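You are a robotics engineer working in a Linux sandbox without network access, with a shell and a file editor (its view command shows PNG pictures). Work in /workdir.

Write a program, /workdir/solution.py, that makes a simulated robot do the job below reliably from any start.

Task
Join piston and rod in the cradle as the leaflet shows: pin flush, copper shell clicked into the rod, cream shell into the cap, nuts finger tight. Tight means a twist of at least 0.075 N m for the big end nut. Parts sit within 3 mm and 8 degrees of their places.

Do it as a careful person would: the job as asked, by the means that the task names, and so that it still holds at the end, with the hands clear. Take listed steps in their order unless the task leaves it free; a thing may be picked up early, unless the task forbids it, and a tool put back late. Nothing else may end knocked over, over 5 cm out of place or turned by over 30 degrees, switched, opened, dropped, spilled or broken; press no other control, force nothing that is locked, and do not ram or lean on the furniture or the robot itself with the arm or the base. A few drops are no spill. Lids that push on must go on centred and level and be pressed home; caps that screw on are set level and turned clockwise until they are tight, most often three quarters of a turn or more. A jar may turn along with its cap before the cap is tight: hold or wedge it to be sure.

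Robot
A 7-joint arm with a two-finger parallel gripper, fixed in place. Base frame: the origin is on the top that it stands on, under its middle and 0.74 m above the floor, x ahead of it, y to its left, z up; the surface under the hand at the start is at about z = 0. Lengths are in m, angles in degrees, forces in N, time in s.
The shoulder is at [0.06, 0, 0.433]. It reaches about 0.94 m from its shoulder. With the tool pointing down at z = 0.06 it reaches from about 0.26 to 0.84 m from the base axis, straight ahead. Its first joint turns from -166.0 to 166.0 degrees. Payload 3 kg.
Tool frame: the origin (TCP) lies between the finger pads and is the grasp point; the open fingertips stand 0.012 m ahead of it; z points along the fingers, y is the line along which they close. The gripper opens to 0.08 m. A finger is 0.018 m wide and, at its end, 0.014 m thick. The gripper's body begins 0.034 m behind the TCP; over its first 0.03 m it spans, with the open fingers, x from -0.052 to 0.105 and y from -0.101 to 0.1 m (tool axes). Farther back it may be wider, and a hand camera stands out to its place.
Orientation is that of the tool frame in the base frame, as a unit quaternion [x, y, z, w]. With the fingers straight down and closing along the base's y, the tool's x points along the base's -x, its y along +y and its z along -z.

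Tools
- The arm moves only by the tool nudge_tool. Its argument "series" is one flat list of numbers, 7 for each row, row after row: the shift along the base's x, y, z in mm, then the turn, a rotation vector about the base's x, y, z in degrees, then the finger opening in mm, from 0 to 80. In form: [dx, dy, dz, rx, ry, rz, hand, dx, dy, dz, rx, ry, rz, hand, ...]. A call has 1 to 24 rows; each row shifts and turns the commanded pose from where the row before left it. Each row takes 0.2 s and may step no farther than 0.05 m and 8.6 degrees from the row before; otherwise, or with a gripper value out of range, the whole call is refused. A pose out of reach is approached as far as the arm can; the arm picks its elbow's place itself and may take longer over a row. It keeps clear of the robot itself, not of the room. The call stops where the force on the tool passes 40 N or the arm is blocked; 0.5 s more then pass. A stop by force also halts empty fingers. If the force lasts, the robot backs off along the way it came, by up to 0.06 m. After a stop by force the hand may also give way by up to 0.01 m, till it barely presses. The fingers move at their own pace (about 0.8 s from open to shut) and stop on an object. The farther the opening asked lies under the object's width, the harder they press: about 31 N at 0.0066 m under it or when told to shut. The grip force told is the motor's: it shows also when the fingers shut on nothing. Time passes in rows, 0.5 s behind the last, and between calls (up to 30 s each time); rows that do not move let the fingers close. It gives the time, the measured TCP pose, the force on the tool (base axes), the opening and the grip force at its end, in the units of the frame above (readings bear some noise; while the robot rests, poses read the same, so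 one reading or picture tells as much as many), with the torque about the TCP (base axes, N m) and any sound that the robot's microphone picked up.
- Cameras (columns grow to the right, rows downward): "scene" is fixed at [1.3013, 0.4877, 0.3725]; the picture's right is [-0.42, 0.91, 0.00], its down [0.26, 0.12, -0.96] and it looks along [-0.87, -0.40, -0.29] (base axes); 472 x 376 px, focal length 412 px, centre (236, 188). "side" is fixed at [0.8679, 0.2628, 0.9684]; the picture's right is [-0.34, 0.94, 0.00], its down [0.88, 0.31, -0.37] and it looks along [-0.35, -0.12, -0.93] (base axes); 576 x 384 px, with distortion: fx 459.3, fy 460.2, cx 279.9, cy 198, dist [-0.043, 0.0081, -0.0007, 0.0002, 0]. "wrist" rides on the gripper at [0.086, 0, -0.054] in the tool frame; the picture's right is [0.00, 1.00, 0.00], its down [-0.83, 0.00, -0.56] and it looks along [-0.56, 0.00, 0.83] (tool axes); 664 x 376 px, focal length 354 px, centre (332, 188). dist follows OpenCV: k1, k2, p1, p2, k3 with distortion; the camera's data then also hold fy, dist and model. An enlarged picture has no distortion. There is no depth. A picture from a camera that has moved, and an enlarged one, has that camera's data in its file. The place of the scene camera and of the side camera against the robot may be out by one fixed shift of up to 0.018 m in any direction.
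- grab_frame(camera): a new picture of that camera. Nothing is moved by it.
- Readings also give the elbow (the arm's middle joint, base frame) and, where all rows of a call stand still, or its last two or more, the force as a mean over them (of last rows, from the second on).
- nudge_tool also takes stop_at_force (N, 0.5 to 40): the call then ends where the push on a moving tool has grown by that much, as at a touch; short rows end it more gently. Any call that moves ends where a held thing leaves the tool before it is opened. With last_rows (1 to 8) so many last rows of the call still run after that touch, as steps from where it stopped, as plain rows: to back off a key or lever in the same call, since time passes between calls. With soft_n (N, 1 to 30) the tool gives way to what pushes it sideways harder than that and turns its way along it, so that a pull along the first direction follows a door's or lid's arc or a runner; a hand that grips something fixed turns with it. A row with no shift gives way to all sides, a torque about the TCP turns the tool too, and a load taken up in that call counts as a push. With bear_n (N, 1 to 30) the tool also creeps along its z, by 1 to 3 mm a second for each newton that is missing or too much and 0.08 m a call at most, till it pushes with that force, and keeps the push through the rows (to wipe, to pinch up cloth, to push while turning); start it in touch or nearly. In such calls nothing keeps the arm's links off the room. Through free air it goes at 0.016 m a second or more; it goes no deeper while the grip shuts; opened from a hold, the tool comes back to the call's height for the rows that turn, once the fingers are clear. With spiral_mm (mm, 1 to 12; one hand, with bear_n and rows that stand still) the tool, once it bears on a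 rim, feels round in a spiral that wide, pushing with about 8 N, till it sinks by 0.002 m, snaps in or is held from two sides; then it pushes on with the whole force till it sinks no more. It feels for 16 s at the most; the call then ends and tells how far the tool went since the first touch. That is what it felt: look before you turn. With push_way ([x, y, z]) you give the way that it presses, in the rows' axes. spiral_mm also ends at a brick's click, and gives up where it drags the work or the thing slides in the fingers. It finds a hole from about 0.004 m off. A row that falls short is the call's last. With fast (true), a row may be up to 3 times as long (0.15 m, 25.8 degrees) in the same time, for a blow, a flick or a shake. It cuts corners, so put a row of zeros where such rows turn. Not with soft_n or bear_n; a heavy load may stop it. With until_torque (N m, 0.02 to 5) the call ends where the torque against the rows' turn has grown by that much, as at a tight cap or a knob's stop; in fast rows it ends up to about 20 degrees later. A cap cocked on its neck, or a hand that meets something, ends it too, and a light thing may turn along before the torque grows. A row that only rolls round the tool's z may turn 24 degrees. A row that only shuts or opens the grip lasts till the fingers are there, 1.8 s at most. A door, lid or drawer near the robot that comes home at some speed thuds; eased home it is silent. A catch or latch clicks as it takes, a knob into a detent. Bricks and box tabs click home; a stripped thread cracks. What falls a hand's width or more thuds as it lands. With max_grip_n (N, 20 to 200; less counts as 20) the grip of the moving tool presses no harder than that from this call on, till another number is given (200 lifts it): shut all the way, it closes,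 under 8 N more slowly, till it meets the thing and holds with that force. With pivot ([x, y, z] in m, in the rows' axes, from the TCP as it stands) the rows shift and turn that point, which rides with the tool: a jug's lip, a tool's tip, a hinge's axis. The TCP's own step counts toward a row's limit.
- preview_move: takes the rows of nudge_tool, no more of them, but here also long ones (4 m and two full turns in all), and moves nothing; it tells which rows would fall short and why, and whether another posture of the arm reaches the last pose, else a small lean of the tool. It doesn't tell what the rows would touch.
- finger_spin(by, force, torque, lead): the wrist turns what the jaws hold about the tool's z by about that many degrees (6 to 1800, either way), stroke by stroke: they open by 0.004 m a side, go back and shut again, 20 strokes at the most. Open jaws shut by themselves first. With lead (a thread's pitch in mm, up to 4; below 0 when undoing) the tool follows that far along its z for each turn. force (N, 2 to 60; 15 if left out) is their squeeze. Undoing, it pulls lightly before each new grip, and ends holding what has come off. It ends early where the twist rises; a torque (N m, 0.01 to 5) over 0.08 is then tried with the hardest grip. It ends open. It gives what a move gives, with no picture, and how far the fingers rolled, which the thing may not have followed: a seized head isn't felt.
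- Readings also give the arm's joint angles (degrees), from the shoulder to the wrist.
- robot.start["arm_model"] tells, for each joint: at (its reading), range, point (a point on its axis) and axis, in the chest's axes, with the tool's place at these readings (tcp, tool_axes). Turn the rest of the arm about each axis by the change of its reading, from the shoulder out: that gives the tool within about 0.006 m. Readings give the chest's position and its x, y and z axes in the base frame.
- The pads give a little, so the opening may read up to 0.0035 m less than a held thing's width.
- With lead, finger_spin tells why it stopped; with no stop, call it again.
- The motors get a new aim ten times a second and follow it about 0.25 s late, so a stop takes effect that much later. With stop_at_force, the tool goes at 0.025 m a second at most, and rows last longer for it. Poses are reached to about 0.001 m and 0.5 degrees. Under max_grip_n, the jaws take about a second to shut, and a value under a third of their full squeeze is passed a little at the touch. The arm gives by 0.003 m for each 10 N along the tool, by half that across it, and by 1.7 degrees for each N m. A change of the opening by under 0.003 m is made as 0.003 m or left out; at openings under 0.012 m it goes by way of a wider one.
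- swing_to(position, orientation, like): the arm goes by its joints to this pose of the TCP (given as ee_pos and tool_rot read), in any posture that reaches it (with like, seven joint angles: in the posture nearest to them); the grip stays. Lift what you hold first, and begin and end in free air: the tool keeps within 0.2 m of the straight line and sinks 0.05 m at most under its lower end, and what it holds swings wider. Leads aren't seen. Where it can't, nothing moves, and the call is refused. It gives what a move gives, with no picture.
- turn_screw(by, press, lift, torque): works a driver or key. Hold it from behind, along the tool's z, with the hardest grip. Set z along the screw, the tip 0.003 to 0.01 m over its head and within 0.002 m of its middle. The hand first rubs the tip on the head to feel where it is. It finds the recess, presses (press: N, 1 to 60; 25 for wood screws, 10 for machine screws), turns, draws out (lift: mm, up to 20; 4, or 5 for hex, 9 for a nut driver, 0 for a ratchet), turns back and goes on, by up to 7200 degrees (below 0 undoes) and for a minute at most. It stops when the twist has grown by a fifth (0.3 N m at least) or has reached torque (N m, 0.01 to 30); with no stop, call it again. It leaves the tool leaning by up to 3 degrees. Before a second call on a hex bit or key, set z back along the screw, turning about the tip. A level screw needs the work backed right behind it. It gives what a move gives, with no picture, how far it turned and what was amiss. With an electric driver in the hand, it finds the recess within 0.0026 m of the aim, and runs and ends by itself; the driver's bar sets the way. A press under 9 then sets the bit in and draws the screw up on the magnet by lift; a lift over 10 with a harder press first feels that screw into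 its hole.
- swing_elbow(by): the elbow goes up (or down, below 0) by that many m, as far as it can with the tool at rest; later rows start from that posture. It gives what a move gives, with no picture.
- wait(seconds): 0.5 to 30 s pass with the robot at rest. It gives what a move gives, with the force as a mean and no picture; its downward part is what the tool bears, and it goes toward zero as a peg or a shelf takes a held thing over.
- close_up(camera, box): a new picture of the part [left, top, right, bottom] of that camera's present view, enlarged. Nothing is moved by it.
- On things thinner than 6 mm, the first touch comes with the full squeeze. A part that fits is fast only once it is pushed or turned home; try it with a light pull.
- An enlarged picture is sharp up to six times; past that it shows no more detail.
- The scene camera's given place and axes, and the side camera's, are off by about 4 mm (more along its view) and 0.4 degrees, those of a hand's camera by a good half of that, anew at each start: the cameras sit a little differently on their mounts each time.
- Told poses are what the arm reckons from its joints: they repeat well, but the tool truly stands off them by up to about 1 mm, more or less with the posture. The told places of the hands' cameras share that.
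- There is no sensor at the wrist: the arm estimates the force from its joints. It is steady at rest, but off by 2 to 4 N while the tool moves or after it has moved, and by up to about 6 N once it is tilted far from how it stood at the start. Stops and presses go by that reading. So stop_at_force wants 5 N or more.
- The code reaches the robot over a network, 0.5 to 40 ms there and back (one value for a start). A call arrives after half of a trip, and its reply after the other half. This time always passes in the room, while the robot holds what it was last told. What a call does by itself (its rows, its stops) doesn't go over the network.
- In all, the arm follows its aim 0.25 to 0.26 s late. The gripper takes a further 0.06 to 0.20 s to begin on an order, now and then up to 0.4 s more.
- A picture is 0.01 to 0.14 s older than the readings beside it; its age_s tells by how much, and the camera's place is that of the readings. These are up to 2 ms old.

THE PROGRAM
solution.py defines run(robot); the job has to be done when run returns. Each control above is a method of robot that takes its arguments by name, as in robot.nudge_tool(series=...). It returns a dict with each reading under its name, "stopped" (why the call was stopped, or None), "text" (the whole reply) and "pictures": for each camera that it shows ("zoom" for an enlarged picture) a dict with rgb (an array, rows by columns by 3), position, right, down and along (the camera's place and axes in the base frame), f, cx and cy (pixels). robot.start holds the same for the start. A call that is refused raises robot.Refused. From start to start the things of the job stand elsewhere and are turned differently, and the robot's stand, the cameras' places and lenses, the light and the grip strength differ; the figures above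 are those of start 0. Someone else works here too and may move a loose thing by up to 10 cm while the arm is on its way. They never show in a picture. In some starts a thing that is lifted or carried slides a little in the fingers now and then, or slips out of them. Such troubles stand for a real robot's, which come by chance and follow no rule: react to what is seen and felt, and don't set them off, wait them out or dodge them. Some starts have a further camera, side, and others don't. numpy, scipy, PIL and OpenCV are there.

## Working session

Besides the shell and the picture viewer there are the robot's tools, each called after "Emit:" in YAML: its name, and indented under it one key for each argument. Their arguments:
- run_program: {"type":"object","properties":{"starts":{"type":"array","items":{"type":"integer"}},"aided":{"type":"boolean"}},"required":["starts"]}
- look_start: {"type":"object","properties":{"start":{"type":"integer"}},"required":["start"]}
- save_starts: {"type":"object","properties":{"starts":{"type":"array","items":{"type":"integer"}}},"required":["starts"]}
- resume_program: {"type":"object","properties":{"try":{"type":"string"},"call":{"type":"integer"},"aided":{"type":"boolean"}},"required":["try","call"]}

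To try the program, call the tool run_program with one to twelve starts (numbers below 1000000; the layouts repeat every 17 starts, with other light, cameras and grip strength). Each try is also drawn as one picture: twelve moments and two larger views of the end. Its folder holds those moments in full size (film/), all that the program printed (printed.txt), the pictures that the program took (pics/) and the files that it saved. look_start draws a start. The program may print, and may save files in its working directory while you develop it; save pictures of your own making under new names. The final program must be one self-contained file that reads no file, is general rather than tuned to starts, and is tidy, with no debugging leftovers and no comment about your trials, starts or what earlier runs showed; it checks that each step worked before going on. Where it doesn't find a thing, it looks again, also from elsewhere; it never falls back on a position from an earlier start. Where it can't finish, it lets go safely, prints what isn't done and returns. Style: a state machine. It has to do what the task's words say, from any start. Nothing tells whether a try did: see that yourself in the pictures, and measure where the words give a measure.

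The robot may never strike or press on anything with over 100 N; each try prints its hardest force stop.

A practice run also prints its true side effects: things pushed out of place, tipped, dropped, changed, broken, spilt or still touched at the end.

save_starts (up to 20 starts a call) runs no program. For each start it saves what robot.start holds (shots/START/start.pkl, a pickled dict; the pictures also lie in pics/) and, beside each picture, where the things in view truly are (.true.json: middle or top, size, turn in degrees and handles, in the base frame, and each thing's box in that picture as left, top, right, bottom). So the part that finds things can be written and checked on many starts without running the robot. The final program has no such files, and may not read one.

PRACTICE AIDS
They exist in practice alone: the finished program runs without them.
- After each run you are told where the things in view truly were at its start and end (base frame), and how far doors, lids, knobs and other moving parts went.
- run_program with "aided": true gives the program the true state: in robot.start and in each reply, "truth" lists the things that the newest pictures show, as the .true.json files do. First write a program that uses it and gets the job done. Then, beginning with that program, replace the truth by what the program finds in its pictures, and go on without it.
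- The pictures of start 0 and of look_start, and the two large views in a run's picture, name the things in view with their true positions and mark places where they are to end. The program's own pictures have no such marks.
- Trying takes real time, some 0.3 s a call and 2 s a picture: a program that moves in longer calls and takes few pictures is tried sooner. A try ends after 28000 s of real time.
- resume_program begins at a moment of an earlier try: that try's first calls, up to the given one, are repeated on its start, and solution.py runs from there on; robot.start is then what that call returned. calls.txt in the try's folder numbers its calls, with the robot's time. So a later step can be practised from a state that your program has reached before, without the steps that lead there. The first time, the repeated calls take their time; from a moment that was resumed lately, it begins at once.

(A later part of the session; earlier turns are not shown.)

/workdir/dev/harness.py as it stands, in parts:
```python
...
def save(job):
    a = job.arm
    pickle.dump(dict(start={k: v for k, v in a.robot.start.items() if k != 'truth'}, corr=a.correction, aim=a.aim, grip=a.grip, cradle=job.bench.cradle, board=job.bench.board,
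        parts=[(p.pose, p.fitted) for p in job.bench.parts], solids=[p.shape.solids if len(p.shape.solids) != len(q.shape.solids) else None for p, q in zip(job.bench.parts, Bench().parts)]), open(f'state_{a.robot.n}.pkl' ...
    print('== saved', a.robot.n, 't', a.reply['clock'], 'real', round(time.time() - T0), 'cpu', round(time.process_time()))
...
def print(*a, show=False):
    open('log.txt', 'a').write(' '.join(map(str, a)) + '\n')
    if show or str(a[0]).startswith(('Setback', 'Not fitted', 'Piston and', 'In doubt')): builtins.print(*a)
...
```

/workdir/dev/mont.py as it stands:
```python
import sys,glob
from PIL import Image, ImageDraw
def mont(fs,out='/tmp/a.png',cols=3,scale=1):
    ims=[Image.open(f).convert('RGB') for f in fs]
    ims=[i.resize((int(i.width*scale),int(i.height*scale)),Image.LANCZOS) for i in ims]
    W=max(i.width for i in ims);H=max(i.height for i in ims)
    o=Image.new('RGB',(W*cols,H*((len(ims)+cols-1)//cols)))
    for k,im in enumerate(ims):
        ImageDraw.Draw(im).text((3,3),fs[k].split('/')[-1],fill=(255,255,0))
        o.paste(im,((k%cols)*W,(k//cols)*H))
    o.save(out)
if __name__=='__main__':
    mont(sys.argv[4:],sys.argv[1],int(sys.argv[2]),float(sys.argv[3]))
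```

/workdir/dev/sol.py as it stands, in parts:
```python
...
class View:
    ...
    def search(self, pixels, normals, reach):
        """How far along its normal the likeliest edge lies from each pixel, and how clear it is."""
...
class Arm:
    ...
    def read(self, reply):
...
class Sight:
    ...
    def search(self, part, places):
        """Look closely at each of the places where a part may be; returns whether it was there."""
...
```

```bash
cd /workdir; cat dev/t_nutstat.py; grep -n "RunNut" runs/052_start1027/log.txt | head; awk '/plan RunNut second/{f=1} f' runs/052_start1027/log.txt | head -60 | cut -c1-260
```

```text
import glob,re,numpy as np
rows=[]
for f in sorted(glob.glob('/workdir/runs/0[345][0-9]_*/log.txt')):
    L=open(f).read().splitlines(); name=f.split('/')[-2]
    for i,l in enumerate(L):
        if 'finger_spin' in l and "'by': 1080.0" in l:
            j=i
            while not L[j].startswith('plan'): j-=1
            seg=L[j:i]; pushes=[float(x.split()[3]) for x in seg if x.startswith("push")] or [-1]
            stops=sum('stopped in row' in x for x in seg)
            at=np.array(re.search(r'\[(.*?)\]',L[i+1]).group(1).split(),float)
            nxt=next((x for x in L[i+2:i+8] if x.startswith(('nut at','Setback'))),'')
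            rolled=re.search(r'rolled: ([\d.]+)',l).group(1); strokes=re.search(r'strokes: (\d+)',l).group(1)
            F=re.search(r'F (\[.*?\])',l).group(1)
            tr=[x for x in seg if x.startswith('  track')][-1]
            rows.append((name,seg[0].split()[2],pushes,stops,at,rolled,strokes,nxt,F,re.sub(r'.*\] (0\.\d\d)',r'\1',tr,count=1)))
print(len(rows))
P=np.array([r[2][-1] for r in rows]); print('last push',np.percentile(P,[0,5,25,50,75,95,100]),'retries',sum(len(r[2])>1 for r in rows),'stops',sum(r[3]>0 for r in rows))
for w in ('first','second'):
    A=np.array([r[4] for r in rows if r[1]==w and r[7].startswith('nut')]); print(w,len(A),A.mean(0).round(2),A.std(0).round(2))
    A=np.array([re.search(r'\[(.*?)\]',r[7]).group(1).split() for r in rows if r[1]==w and r[7].startswith('nut')],float); print('  nut',A.mean(0).round(2),A.std(0).round(2),np.sort(A[:,2])[-8:])
    print('  push',np.histogram([r[2][-1] for r in rows if r[1]==w],np.arange(0,3.1,.25))[0])
for r in rows:
    if len(r[2])>1 or not r[7].startswith('nut') or float(r[5])<1000 or r[2][-1]>2.4: print(*r)
157:plan RunNut first nut cost 5.5 w13 skew (0, 0, 0) tilt -0 > 7 [ 26.  76.  -0.  50.   0.  54. -60.] [ 45.   3.   1. 147. -14.  31. -46.]
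213:plan RunNut second nut cost 2.9 w13 skew (0, 0, 0) tilt -0 > 7 [ 44.  41. -23. 131.  57.  18. -67.] [ 38.   2.   0. 147. -14.  31. -54.]
plan RunNut second nut cost 2.9 w13 skew (0, 0, 0) tilt -0 > 7 [ 44.  41. -23. 131.  57.  18. -67.] [ 38.   2.   0. 147. -14.  31. -54.]
  track second nut [621] 0.82/149 moved [0.1  0.07 0.07] [-0.06 -0.15  0.05] sway [-0.  0.  0.]
  track second nut [644] 0.69/78 moved [ 0.11 -0.17  0.2 ] [ 0.03 -0.03  0.02] sway [-0.02 -0.02  0.01]
  track second nut [646] 0.69/78 moved [ 0.12 -0.26  0.4 ] [0.39 0.15 0.01] sway [-0.19 -0.21 -0.03]
 #648 nudge_tool [ 0.57 -0.53 -6.45  0.    0.    0.  ] g0 {'stop_at_force': 6} [421.2 270.3 228.9] F [0.3, -0.3, -0.4] T [0.13, -0.09, -0.03] o12.4/28.0  stopped in row 3: FORCE's line, as far along as the tool got 
push second nut 3.36 0.2
  track second nut [650] 0.63/65 moved [0.13 0.13 0.24] [-3.35 -1.88 -0.  ] sway [-0.24 -0.19 -0.02]
 #652 nudge_tool [ 0.57 -0.53 -6.45  0.    0.    0.  ] g0 {'stop_at_force': 6} [421.  269.1 227. ] F [-1.9, -0.8, 0.7] T [0.22, -0.27, 0.11] o12.4/27.6  stopped in row 3: FORCE's line, as far along as the tool got 
push second nut 1.16 0.3
 #653 finger_spin  {'by': 1080.0, 'force': 20, 'lead': 1.25, 'torque': 0.15} [420.8 268.4 225.1] F [0.2, -0.2, 0.1] T [0.27, 0.18, 0.1] o0.0/0.1  the grip shut on nothing ['heard: thud', 'fingers rolled: 340.0', 'strokes: 3', 'stopped: the grip shut on nothing
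spin 1080 [-1.25 -1.18 19.87] 170 -76
  track second nut [657] 0.24/-33 moved [-1.74  0.15 -0.56] [-172.15   51.39   -0.66] sway [0.15 0.35 0.06]
Setback: the second nut is not on its stud.
  cradle fit 662 0.91/226 [0.44 0.13]
  cradle fit 662 0.91/226 [0.44 0.13]
== saved 662 t 1103.6 real 1388 cpu 160
  track second nut [699, 702] 0.78/282 moved [-0.   -0.03 -0.02] [ 0.03 -0.03  0.47] sway [-0.   -0.08 -0.02]
  track second nut [699, 702] 0.78/282 moved [-0. -0. -0.] [0.   0.   0.02] sway [-0.   -0.08 -0.03]
  measure second nut [699, 702] 0.77/266 [-52.03   5.2   31.14] up [-0.  1.  0.] moved [ 0.54 -0.28  1.14]
== saved 702 t 1138.2 real 1436 cpu 170
  track rod [706, 709] 0.63/122 moved [ 0.77 -5.6  -0.59] [ 4.4  -0.59 -0.5 ] sway [ 0.09 -0.24 -0.05]
  track second nut [713, 716] 0.77/232 moved [0.04 0.09 0.13] [-3.    2.85 -0.  ] sway [0.05 0.06 0.05]
  track second nut [713, 716] 0.78/271 moved [0.03 0.04 0.03] [-0.23  0.28 -0.04] sway [0.06 0.03 0.07]
  measure second nut [713, 716] 0.78/269 [-51.95   4.91  31.24] up [-0.  1.  0.] moved [ 0.26 -0.16  0.1 ]
Setback: the second nut cannot be got at.
  cradle fit 723 0.95/219 [0.51 0.11]
  cradle fit 723 0.95/219 [0.51 0.11]
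== saved 723 t 1185.6 real 1491 cpu 189
  track rod [725, 728] 0.65/134 moved [-0.32  0.26  0.03] [-0.06  0.38  0.06] sway [-0.28 -0.18 -0.09]
  track second nut [731, 734] 0.79/277 moved [-0.23 -0.3  -0.29] [-0.01 -0.23  0.08] sway [0.08 0.   0.06]
  track second nut [731, 734] 0.79/276 moved [-0.03 -0.04 -0.02] [-0.01  0.01  0.04] sway [0.07 0.01 0.05]
  measure second nut [731, 734] 0.79/275 [-51.66   5.03  30.89] up [0. 1. 0.] moved [ 0.12  0.29 -0.35]
Setback: the second nut cannot be got at.
  cradle fit 741 0.94/216 [0.4  0.11]
  cradle fit 741 0.94/216 [0.4  0.11]
== saved 741 t 1225.4 real 1536 cpu 206
  track rod [743, 746] 0.67/145 moved [-0.15 -0.06  0.17] [0.25 0.21 0.12] sway [-0.32 -0.16 -0.05]
  track second nut [749, 752] 0.79/278 moved [-0.06 -0.09 -0.06] [ 0.   -0.04  0.04] sway [ 0.05 -0.01  0.01]
  track second nut [749, 752] 0.79/278 moved [-0.01 -0.01 -0.01] [-0. -0.  0.] sway [ 0.05 -0.01  0.01]
  measure second nut [749, 752] 0.79/273 [-51.58   5.13  31.06] up [-0.  1.  0.] moved [-0.02  0.13  0.17]
Setback: the second nut cannot be got at.
  cradle fit 759 0.94/214 [0.51 0.1 ]
  cradle fit 759 0.94/214 [0.51 0.1 ]
== saved 759 t 1265.4 real 1582 cpu 222
  track rod [761, 764] 0.64/138 moved [0.1  0.16 0.01] [ 0.03 -0.06 -0.04] sway [-0.34 -0.15 -0.1 ]
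  track second nut [767, 770] 0.83/312 moved [0.09 0.12 0.08] [ 0.06 -0.04 -0.03] sway [ 0.04 -0.06 -0.05]
  track second nut [767, 770] 0.83/312 moved [0.01 0.01 0.01] [ 0. -0.  0.] sway [ 0.05 -0.07 -0.05]
  measure second nut [767, 770] 0.82/294 [-51.46   5.1   30.97] up [0. 1. 0.] moved [ 0.1   0.07 -0.09]
Setback: the second nut cannot be got at.
  cradle fit 777 0.94/215 [0.31 0.1 ]
  cradle fit 777 0.94/215 [0.31 0.1 ]
== saved 777 t 1306.1 real 1629 cpu 239
  track rod [779, 782] 0.65/140 moved [-0.09  0.   -0.06] [-0.05  0.08  0.1 ] sway [-0.28 -0.16 -0.07]
  track second nut [785, 788] 0.79/275 moved [0.01 0.02 0.03] [0.07 0.03 0.02] sway [0.09 0.11 0.12]
  track second nut [785, 788] 0.79/276 moved [0.05 0.06 0.06] [-0.22  0.23 -0.08] sway [0.1  0.08 0.12]
  measure second nut [785, 788] 0.79/275 [-51.79   5.14  31.01] up [-0.  1.  0.] moved [-0.26 -0.21  0.04]
Setback: the second nut cannot be got at.
  cradle fit 795 0.95/217 [0.34 0.09]
  cradle fit 795 0.95/217 [0.34 0.09]
== saved 795 t 1346.9 real 1676 cpu 255
```

```bash
cd /workdir; cat src/c_vision.py
```

```text
# ------------------------------------------------------------------------------------ vision

CHANCE = 0.35       # the share of any outline that falls on edges in a busy picture


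class View:
    """A picture with its camera's pose and the edges that it shows."""
    BINS = 12

    def __init__(self, picture, correction=np.eye(4)):
        axes = np.c_[picture['right'], picture['down'], picture['along']]
        self.told = pose(picture['position'], Rotation.from_matrix(axes).as_matrix())
        self.pose = self.nominal = self.told @ correction
        self.f, self.centre = picture['f'], np.array([picture['cx'], picture['cy']]) - 0.5
        self.tone = cv2.GaussianBlur(np.log(np.float32(picture['rgb']) + 20), (0, 0), 1.0)
        self.size = np.array(self.tone.shape[1::-1])
        self.hand = Boxes()
        dx, dy = (cv2.Sobel(self.tone, cv2.CV_32F, *order) / 8 for order in ((1, 0), (0, 1)))
        channel = np.argmax(dx ** 2 + dy ** 2, 2)[..., None]
        dx, dy = (np.take_along_axis(d, channel, 2)[..., 0] for d in (dx, dy))
        self.noise = max(float(np.median(np.hypot(dx, dy))), 0.003)
        self.edges = cv2.Canny(np.int16(dx * 1e4), np.int16(dy * 1e4), self.noise * 2.5e4,
                               self.noise * 4.5e4, L2gradient=True) > 0
        self.facing, self.strength = np.arctan2(dy, dx)[self.edges], np.hypot(dx, dy)[self.edges] / self.noise
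        self.distance = np.ones((self.BINS, *self.edges.shape), np.uint8)       # to edges, in quarter pixels
        for k, layer in enumerate(self.distance):
            layer[self.edges] = np.abs(np.sin(self.facing - k * np.pi / self.BINS)) > 0.3
            layer[:] = 4 * np.minimum(cv2.distanceTransform(layer, cv2.DIST_L2, 3), 63.75)

    @property
    def eye(self):
        return self.pose[:3, 3]

    def project(self, points):
        local = (points - self.eye) @ self.pose[:3, :3]
        return self.centre + self.f * local[..., :2] / np.maximum(local[..., 2:], 1e-3)

    def on_plane(self, pixels, height):
        """Where the rays of some pixels meet a level plane."""
        flat = (np.asarray(pixels) - self.centre) / self.f
        rays = np.concatenate([flat, np.ones_like(flat[..., :1])], -1) @ self.pose[:3, :3].T
        return self.eye + rays * (height - self.eye[2]) / np.minimum(rays[..., 2:], -1e-3)

    def scale(self, point):
        """Pixels for each mm at a point."""
        return self.f * MM / max((point - self.eye) @ self.pose[:3, 2], 0.02)

    def inside(self, pixels):
        return ((pixels > 3) & (pixels < self.size - 4)).all(-1)

    def trace(self, points, directions):
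        """The pixels of points on edges, and the edges' normals in the picture."""
        pixels = self.project(points)
        along = self.project(points + 1e-4 * directions) - pixels
        return pixels, unit(along[:, ::-1] * [1, -1] + 1e-12)

    def bins(self, normals):
        return np.round(np.arctan2(normals[:, 1], normals[:, 0]) * self.BINS / np.pi).astype(int) % self.BINS

    def visible(self, shape, T, others=(), count=500, creases=True):
        """The outline of a shape, in its own frame, as far as nothing hides it in this view."""
        points, directions = shape.outline(apply(inverse(T), self.eye), count, creases)
        world = apply(T, points)
        seen = self.inside(self.project(world)) & ~self.hand.at(self.pose).block(self.eye, world)
        for other, place in others:
            back = inverse(place)
            seen &= ~other.hides(apply(back, self.eye), apply(back, world))
        return points[seen], directions[seen]

    def search(self, pixels, normals, reach):
        """How far along its normal the likeliest edge lies from each pixel, and how clear it is."""
        steps = np.arange(-int(2 * reach) - 3, int(2 * reach) + 4)
        profile = 0
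        for aside in (-1.5, 0, 1.5):
            start = pixels + aside * normals[:, ::-1] * [1, -1]
            at = (start[:, None] + steps[:, None] * normals[:, None]).astype(np.float32)
            profile = profile + cv2.remap(self.tone, at, None, cv2.INTER_LINEAR, None, cv2.BORDER_REPLICATE) / 3
        slope = np.abs(profile[:, 2:] - profile[:, :-2]).max(2) / 2
        before, here, after = slope[:, :-2], slope[:, 1:-1], slope[:, 2:]
        clarity = np.clip((here / self.noise - 2) / 6, 0, 1) * ((here > before) & (here >= after))
        offset = steps[2:-2] + 0.5 * (before - after) / np.minimum(before - 2 * here + after, -1e-9)
        likely = np.sqrt(clarity) * here ** 0.25 * np.exp(-0.5 * (steps[2:-2] / reach) ** 2)
        best = np.arange(len(pixels)), likely.argmax(1)
        return np.where(clarity[best] > 0, offset[best], 0), clarity[best]


def stitch(upper, lower):
    """Two pictures, one above the other and at the same exposure."""
    gain = np.float32(np.median((upper[-1] + 1.0) / (lower[0] + 1.0), axis=0))
    return np.vstack([upper / np.sqrt(gain), lower * np.sqrt(gain)])


def hits(shape, T, views, others=()):
    """For each visible point of a shape's outline, whether it lies on an edge of the pictures."""
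    found = []
    for view in views:
        points, directions = view.visible(shape, T, others)
        pixels, normals = view.trace(apply(T, points), directions @ T[:3, :3].T)
        x, y = np.round(pixels).astype(int).T
        slack = max(1.5, 0.35 * view.scale(apply(T, shape.middle)))
        found += list(view.distance[view.bins(normals), y, x] <= 4 * slack)
    return np.array(found)


def agreement(shape, T, views, others=()):
    """The share of a shape's visible outline that the pictures bear out."""
    found = hits(shape, T, views, others)
    return found.sum() / max(len(found), 60 * len(views))


def evidence(shape, T, views, others=()):
    """How much more of a shape's outline the pictures bear out than chance would."""
    return (hits(shape, T, views, others) - CHANCE).sum()


def edge_equations(view, T, outline, reach):
    """Weighted equations for the twist of a pose that brings an outline onto a picture's edges."""
    points, directions = outline
    world = apply(T, points)
    pixels, normals = view.trace(world, directions @ T[:3, :3].T)
    scale = view.scale(world.mean(0))
    reach = max(reach * scale, 1.5)
    offset, clarity = view.search(pixels, normals, reach)
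    local = (world - view.eye) @ view.pose[:3, :3]
    pull = np.c_[normals, -(normals * local[:, :2]).sum(1) / local[:, 2]] * view.f / local[:, 2:]
    pull = pull @ view.pose[:3, :3].T
    weight = np.sqrt(clarity) / (1 + (offset / (0.6 * reach)) ** 2) / (1.0 + 0.3 * scale + 0.3 * reach)
    return world, pull * weight[:, None], offset * weight


def twist_rows(T, world, pull):
    """How a twist of the frame T moves points along their pull."""
    pull, arm = pull @ T[:3, :3], (world - T[:3, 3]) @ T[:3, :3]
    return np.c_[pull, np.cross(arm, pull)]


def spread(mm, degrees):
    """Standard deviations of a twist."""
    return np.r_[np.broadcast_to(mm, 3) * MM, np.radians(np.broadcast_to(degrees, 3))]


def refine(shape, T, views, doubt, reaches, others=(), anchors=(), sway=0.4, about=None):
    """Fit the pose of a shape to pictures, from a guess with the given doubt about a frame of the shape.

    Each view may stand off its pose by about sway mm; anchors, things with known poses, tell how.
    Returns the pose; the views' poses are corrected in place.
    """
    deviation = np.r_[doubt, np.full(3 * len(views), sway * MM + 1e-9)]
    about = pose(shape.middle) if about is None else about
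    state, guess = np.zeros(len(deviation)), T
    for view in views:
        view.pose = view.nominal
    for reach in reaches:
        things = [(shape, T), *anchors]
        outlines = [[view.visible(*thing, [*others, *things[:k], *things[k + 1:]], creases=reach < 0.8)
                     for k, thing in enumerate(things)] for view in views]
        for _ in range(2):
            normal, right = np.diag(deviation ** -2), -state / deviation ** 2
            for i, view in enumerate(views):
                for k, outline in enumerate(outlines[i]):
                    if len(outline[0]) < 8:
                        continue
                    place = things[k][1] if k else T
                    world, pull, offset = edge_equations(view, place, outline, min(reach, 1.0) if k else reach)
                    rows = np.zeros((len(pull), len(state)))
                    rows[:, 6 + 3 * i:9 + 3 * i] = -pull
                    if k == 0:
                        rows[:, :6] = twist_rows(T @ about, world, pull)
                    normal, right = normal + rows.T @ rows, right + rows.T @ offset
            state = state + np.linalg.solve(normal, right)
            T = guess @ about @ twist(state[:6]) @ inverse(about)
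            for i, view in enumerate(views):
                view.pose = moved(view.nominal, state[6 + 3 * i:9 + 3 * i])
    return T


def match(shape, guesses, view, radius, slack, level=True):
    """Slide each guessed pose over the picture by up to radius mm, on its level or across the view.

    Returns the poses, the best first.
    """
    scale = view.scale(apply(guesses[0], shape.middle))
    slack = max(slack * scale, 1.5)
    stride, span = max(int(slack), 1), int(radius * scale)
    steps = np.arange(-(span // stride), span // stride + 1) * stride
    pad = span + 1
    table = np.uint8(255 * np.exp(-0.5 * (np.arange(256) / 4 / slack) ** 2))
    merit = np.pad([cv2.LUT(layer, table) for layer in view.distance], [(0, 0), (pad, pad), (pad, pad)])
    slides = (steps[:, None] * merit.shape[2] + steps).ravel()
    results = []
    for T in guesses:
        eye = apply(inverse(T), view.eye)
        points, directions = shape.sketch(eye) if len(guesses) > 80 else view.visible(shape, T, count=300)
        pixels, normals = view.trace(apply(T, points), directions @ T[:3, :3].T)
        seen = view.inside(pixels)
        x, y = np.round(pixels[seen]).astype(int).T + pad
        cells = np.ravel_multi_index((view.bins(normals[seen]), y, x), merit.shape)
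        scores = merit.ravel()[cells[:, None] + slides].sum(0) / 255 - CHANCE * seen.sum()
        slide = steps[list(divmod(scores.argmax(), len(steps)))][::-1]
        middle = apply(T, shape.middle)
        if level:
            found = view.on_plane(view.project(middle) + slide, middle[2])
        else:
            found = middle + view.pose[:3, :2] @ slide * MM / view.scale(middle)
        results.append((scores.max(), moved(T, found - middle)))
    return [T for _, T in sorted(results, key=lambda result: -result[0])]


def shows(view, shape, T):
    """Whether a picture clearly shows a small shape near a pose."""
    return agreement(shape, match(shape, [T], view, 3.5, 0.3, level=False)[0], [view]) > 0.75


def calibrate(cradle, views, finger_view, tips):
    """Fit the camera's error on its mount and the cradle's pose to pictures of the cradle and the fingertips."""
    finger_view.pose = finger_view.told = MOUNT
    finger_view.hand = Boxes()
    sights = [(finger_view, tips, np.eye(4))] + [(view, CRADLE, cradle) for view in views]
    slides = [T[:3, 3] - match(shape, [T], view, 14, 1.0, level=False)[0][:3, 3] for view, shape, T in sights]
    state = np.r_[np.zeros(12), np.ravel(slides)]
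    deviation = np.r_[spread(3, 0.25), spread([20, 20, 1], [0.03, 0.03, 5]),
                      np.repeat([0.02] + [0.5] * len(views), 3) * MM]
    for reach in (1.5, 1.5, 1.5, 1, 1, 1, 0.7, 0.5, 0.3, 0.3):
        correction, place = twist(state[:6]), cradle @ twist(state[6:12])
        normal, right = np.diag(deviation ** -2), -state / deviation ** 2
        for i, (view, shape, T) in enumerate(sights):
            own, T = slice(12 + 3 * i, 15 + 3 * i), place if i else T
            view.pose = moved(view.told @ correction, state[own])
            world, pull, offset = edge_equations(view, T, view.visible(shape, T, (), 900, reach < 0.8), reach)
            rows = np.zeros((len(pull), len(state)))
            rows[:, :6], rows[:, own] = -twist_rows(view.pose, world, pull), -pull
            if i:
                rows[:, 6:12] = twist_rows(T, world, pull)
            normal, right = normal + rows.T @ rows, right + rows.T @ offset
        state = state + np.linalg.solve(normal, right)
    return twist(state[:6]), cradle @ twist(state[6:12])


def peaks(field, width, count):
    """The pixels and heights of the highest peaks of a field."""
    rows, columns = np.nonzero((field > 0) & (field == cv2.dilate(field, np.ones((int(width) | 1,) * 2, np.uint8))))
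    best = np.argsort(-field[rows, columns])[:count]
    return np.c_[columns, rows][best], field[rows, columns][best]


def green_spots(view, count=3):
    """The places at the height of the cradle's plate that are greenest against their surroundings."""
    green = view.tone[..., 1] - view.tone[..., 0]
    width = 50 * view.scale(view.on_plane(view.centre, 0))
    contrast = cv2.GaussianBlur(green, (0, 0), width) - cv2.GaussianBlur(green, (0, 0), 2 * width)
    return view.on_plane(peaks(contrast, 31, count)[0], PLATE_TOP * MM) * [1, 1, 0]


def busy_spots(view, chosen, radius, count):
    """The pixels round which the chosen edges of a picture run in most directions, and how busy it is there."""
    width, cell = 0.55 * radius / MM * view.scale(view.on_plane(view.centre, 0)), 4
    rows, columns = np.array(np.nonzero(view.edges)) // cell
    weights = chosen * np.clip(view.strength / 15, 0, 1)
    sums = np.zeros((*(view.size[::-1] // cell + 1), 3))
    np.add.at(sums, (rows, columns), weights[:, None] * np.cos(np.outer(view.facing, [0, 2, 2]) - [0, 0, np.pi / 2]))
    sums = cv2.GaussianBlur(sums, (0, 0), width / cell, borderType=cv2.BORDER_CONSTANT)
    pixels, heights = peaks(sums[..., 0] - 0.75 * np.hypot(sums[..., 1], sums[..., 2]), 2 * width / cell, count)
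    return (pixels + 0.5) * cell, heights * width / cell ** 2


def redness(view, T):
    """How much redder than blue a shell looks."""
    points = [(x, 20.5 * np.cos(a), -20.5 * np.sin(a)) for x in (-6, 0, 6) for a in np.linspace(0.2, np.pi - 0.2, 15)]
    x, y = np.clip(view.project(apply(T, np.array(points) * MM)), 0, view.size - 1).astype(int).T
    return np.median(view.tone[y, x, 0] - view.tone[y, x, 2])


def wobbles(shape):
    """Small turns about a shape's middle."""
    about = pose(shape.middle)
    return np.array([about @ turn(*a) @ inverse(about) for a in product((-7, -3.5, 0, 3.5, 7), repeat=3)])


def attitudes(shape, ups=None):
    """Poses about a shape's middle, turned all round each of some upward directions; by default, all that differ."""
    step = np.clip(0.22 / shape.radius, 3, 15)
    if ups is None:
        step, height = max(step, 10), np.linspace(-0.995, 0.995, 240)
        around = np.arange(len(height)) * np.pi * (3 - np.sqrt(5))
        ups = np.c_[np.sqrt(1 - height ** 2)[:, None] * np.c_[np.cos(around), np.sin(around)], height]
        ups = ups[ups[:, 1] > 0]
    yaws = [turn(z=a) for a in np.arange(0, 360, step)]
    return np.concatenate([yaws @ (aligning(up, EZ) @ pose(-shape.middle)) for up in ups])
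```

```bash
cd /workdir; python3 dev/t_nutstat.py | cut -c1-330; ls runs/052_start1027/pics | sed -n 1,400p | tail -80 | head -40; ls runs | tail -50
```

```text
209
last push [-1.   -1.    1.14  1.32  1.59  2.11  2.7 ] retries 6 stops 120
first 104 [ 0.   -0.32 17.59] [0.65 0.63 1.02]
  nut [ 0.29 -0.09  3.06] [0.56 0.52 1.49] [4.48 4.51 4.62 4.67 4.78 4.81 4.81 4.82]
  push [ 0  0  0  8 19 35 21  8  2  0  0  0]
second 102 [-0.35 -0.32 17.14] [0.78 0.65 1.16]
  nut [-0.07 -0.31  3.01] [0.52 0.5  1.64] [4.76 4.8  4.83 4.83 4.97 5.1  5.16 5.28]
  push [ 0  0  0  5 27 30 18  5  3  0  7  0]
030_start421 first [-1] 0 [ 0.1  -0.29 17.84] 960.0 6 nut at [-0.   -0.11  4.82] 150.28661751240563 0.8613569321533924 [-0.5, -1.4, -0.2] 0.80/105 moved [ 0.56 -0.12  0.52] [ 0.01  0.17 -0.06] sway [-0.16 -0.17 -0.1 ]
031_start515 second [1.72] 1 [ 0.39 -2.01 16.27] 969.0 8 nut at [-0.39 -1.12  5.1 ] 17.8 [-1.2, -0.7, -0.1] 0.76/94 moved [0.5  0.3  0.39] [-0.07  0.15  0.01] sway [-0.13 -0.11  0.01]
031_start519 first [1.72] 1 [-0.2  -1.29 17.3 ] 920.0 6 nut at [ 0.14 -0.71  4.47] 129.8 [1.1, 1.5, -0.6] 0.78/99 moved [0.28 0.28 0.01] [-0.24  0.11  0.03] sway [-0.15 -0.08  0.01]
035_start516 second [2.69] 0 [ 0.09 -0.15 16.78] 1080.0 7 nut at [ 1.19 -0.05  5.28] 29.3 [-0.6, -0.6, -1.4] 0.67/73 moved [ 0.28 -0.17  0.18] [0.01 0.15 0.01] sway [0.01 0.07 0.04]
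035_start516 second [2.69] 0 [ 0.16 -0.08 15.68] 1080.0 7 nut at [ 0.99 -0.27  0.24] 88.5 [0.8, 0.2, -2.2] 0.84/167 moved [0.1  0.22 3.18] [0.33 0.09 0.7 ] sway [-0.14 -0.18  0.18]
037_start621 second [3.03, 1.71] 2 [-1.43 -1.3  20.95] 1080.0 7 nut at [-0.13 -0.52  3.38] 89.8 [-2.2, 1.4, 0.4] 0.80/105 moved [ 0.36 -0.56  0.34] [ 3.53  2.24 -0.04] sway [-0.13 -0.18 -0.02]
039_start625 second [2.62] 1 [-0.48 -1.69 20.6 ] 1010.0 7 nut at [-0.35 -0.8   3.98] 100.0 [-0.8, -0.3, 0.7] 0.77/98 moved [-0.18 -0.06 -0.03] [ 0.06  0.07 -0.04] sway [-0.01 -0.01  0.  ]
040_start408 second [2.7] 1 [-0.18 -0.87 20.54] 1080.0 7 nut at [-0.06 -0.34  4.83] -30.5 [-1.7, 0.8, 0.5] 0.70/82 moved [ 0.25 -0.2   1.33] [-0.19 -0.03 -0.02] sway [0.1  0.01 0.06]
040_start408 second [2.7] 1 [-0.81 -0.8  16.31] 1080.0 7 nut at [-0.29 -0.94  0.27] 88.9 [-0.5, 1.7, 0.1] 0.84/165 moved [-0.36 -0.13  3.86] [ 0.15 -0.01  0.57] sway [0.13 0.36 0.14]
041_start730 second [3.42, 1.18] 1 [-0.99 -0.72 17.58] 1040.0 7 nut at [-0.78 -0.06  3.96] 129.6 [0.3, 1.1, 0.8] 0.74/90 moved [0.43 0.17 0.26] [0.09 0.24 0.  ] sway [0.12 0.31 0.17]
050_start1 second [2.57] 1 [ 0.09 -0.44 18.04] 1080.0 7 nut at [-0.43  0.67  3.28] 90.0 [0.3, 0.4, -2.3] 0.70/81 moved [-0.23 -0.    0.38] [ 0.05 -0.18 -0.01] sway [-0.02 -0.01  0.02]
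050_start12 second [1.65] 1 [-2.47  1.13 22.68] 150.0 2 Setback: the second nut is not on its stud. [-1.1, -1.8, 0.1] 0.67/74 moved [-0.53  0.03 -0.14] [-0.04  0.35 -0.01] sway [-0.16 -0.02  0.08]
050_start13 second [3.4, 1.67] 1 [-0.4  -0.22 18.56] 1010.0 7 nut at [-0.17 -0.61  4.76] 97.4 [2.1, -1.5, 0.2] 0.83/113 moved [-0.33 -0.77 -0.25] [-0.11 -0.    0.03] sway [-0.12 -0.02 -0.05]
050_start13 second [3.4, 1.67] 1 [ 1.000e-02 -2.900e-01  1.613e+01] 1080.0 7 nut at [-0.06 -0.92  0.14] 96.7 [1.0, -0.5, -0.4] 0.77/145 moved [ 0.4  -0.04  2.79] [ 0.01 -0.31 -7.31] sway [-0.06  0.08  0.11]
050_start8 second [3.07, 1.47] 1 [-0.06 -0.63 17.01] 1080.0 7 nut at [-0.33 -0.34  3.59] 90.0 [-1.0, -2.4, 0.9] 0.74/92 moved [-0.   -0.03 -0.12] [-0.01 -0.08  0.03] sway [0.14 0.08 0.09]
052_start1026 second [2.55] 0 [ 0.12 -1.18 18.2 ] 210.0 2 Setback: the second nut is not on its stud. [-1.0, -0.6, 2.2] 0.65/70 moved [-0.06 -0.12  0.15] [ 0.05 -0.08  0.01] sway [-0.18 -0.17  0.11]
052_start1027 second [3.36, 1.16] 2 [-1.25 -1.18 19.87] 340.0 3 Setback: the second nut is not on its stud. [0.2, -0.2, 0.1] 0.63/65 moved [0.13 0.13 0.24] [-3.35 -1.88 -0.  ] sway [-0.24 -0.19 -0.02]
727_zoom.json
727_zoom.png
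728_zoom.json
728_zoom.png
731_zoom.json
731_zoom.png
732_zoom.json
732_zoom.png
733_zoom.json
733_zoom.png
734_zoom.json
734_zoom.png
736_zoom.json
736_zoom.png
737_zoom.json
737_zoom.png
738_zoom.json
738_zoom.png
739_zoom.json
739_zoom.png
741_zoom.json
741_zoom.png
742_zoom.json
742_zoom.png
743_zoom.json
743_zoom.png
744_zoom.json
744_zoom.png
747_zoom.json
747_zoom.png
748_zoom.json
748_zoom.png
749_zoom.json
749_zoom.png
750_zoom.json
750_zoom.png
755_zoom.json
755_zoom.png
758_zoom.json
758_zoom.png
046_start928
046_start931
047_start0
047_start11
047_start13
047_start14
047_start15
047_start16
047_start2
047_start7
048_start0
048_start11
048_start13
048_start14
048_start15
048_start16
048_start2
048_start7
049_start1
049_start10
049_start3
049_start4
049_start5
049_start6
049_start8
049_start9
050_start1
050_start12
050_start13
050_start16
050_start4
050_start6
050_start8
050_start9
051_start11
051_start13
051_start14
051_start2
051_start4
051_start5
051_start7
051_start9
052_start1020
052_start1021
052_start1022
052_start1023
052_start1024
052_start1025
052_start1026
052_start1027
```

```bash
cd /workdir; cat dev/pic.py; python3 - <<'E'
from PIL import Image
import numpy as np
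ims=[]
for r,ns in [('052_start1027',[644,646,650]),]:
    for n in ns:
        ims.append(np.array(Image.open(f'runs/{r}/ov_{n:04d}.jpg')))
import re
for r in ['052_start1026','050_start12','052_start1020']:
    L=open(f'runs/{r}/log.txt').read().splitlines()
    i=[k for k,l in enumerate(L) if l.startswith('plan RunNut second')][0]
    for l in L[i:i+10]: print(r,l[:250])
    tr=[l for l in L[i:i+6] if l.startswith('  track')]
    n=int(re.search(r'\[(\d+)\]',tr[2]).group(1))
    ims.append(np.array(Image.open(f'runs/{r}/ov_{n:04d}.jpg')))
Image.fromarray(np.vstack([np.hstack(ims[k:k+2]) for k in range(0,6,2)])).save('/tmp/m.png')
E
```

```text
"""pic.py cols scale run:call,call ... -> /tmp/m.png"""
import subprocess, os, sys, glob
os.system('rm -f /tmp/m.png')
def files(name):
    d='/workdir/runs/'+name
    calls=[int(l.split()[0]) for l in open(d+'/calls.txt') if l.split()[-1] in ('close_up','grab_frame')]
    return dict(zip(calls,sorted((f for f in glob.glob(d+'/pics/*.png') if '/000_' not in f),key=lambda f:int(f.split('/')[-1].split('_')[0]))))
fs=[files(a.split(':')[0])[int(n)] for a in sys.argv[3:] for n in a.split(':')[1].split(',')]
subprocess.run(['python3','/workdir/dev/mont.py','/tmp/m.png',sys.argv[1],sys.argv[2],*fs])
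052_start1026 plan RunNut second nut cost 2.2 w13 skew (0, 0, 0) tilt 0 > 8 [  36.   46.    2.  108.   -3.   26. -142.] [  38.    2.    1.  147.  -15.   31. -113.]
052_start1026   track second nut [1051] 0.92/178 moved [-0.06  0.29  0.34] [ 0.01  0.06 -0.03] sway [-0. -0.  0.]
052_start1026  #1058 swing_to   [533.8 397.3  91.5] F [0.1, -1.0, 1.0] T [0.05, -0.15, 0.23] o0.0/25.9 [36, 44, 3, 108, -5, 28, -139] the held thing left the tool; the commanded pose is now the measured one ['stopped: the held thing left the tool; the commanded po
052_start1026 Setback: the second nut has slipped out of the fingers.
052_start1026   cradle fit 1063 0.91/235 [0.77 0.04]
052_start1026   cradle fit 1063 0.91/235 [0.77 0.04]
052_start1026 == saved 1063 t 1570.7 real 1910 cpu 316
052_start1026   leaflet fit 1065 0.66/87 [-58. 272.] -2.8
052_start1026   leaflet fit 1065 0.65/86 [-57. 272.] -2.8
052_start1026   leaflet fit 1065 0.65/84 [-54. 272.] -2.8Traceback (most recent call last):
  File "<stdin>", line 13, in <module>
IndexError: list index out of range
```

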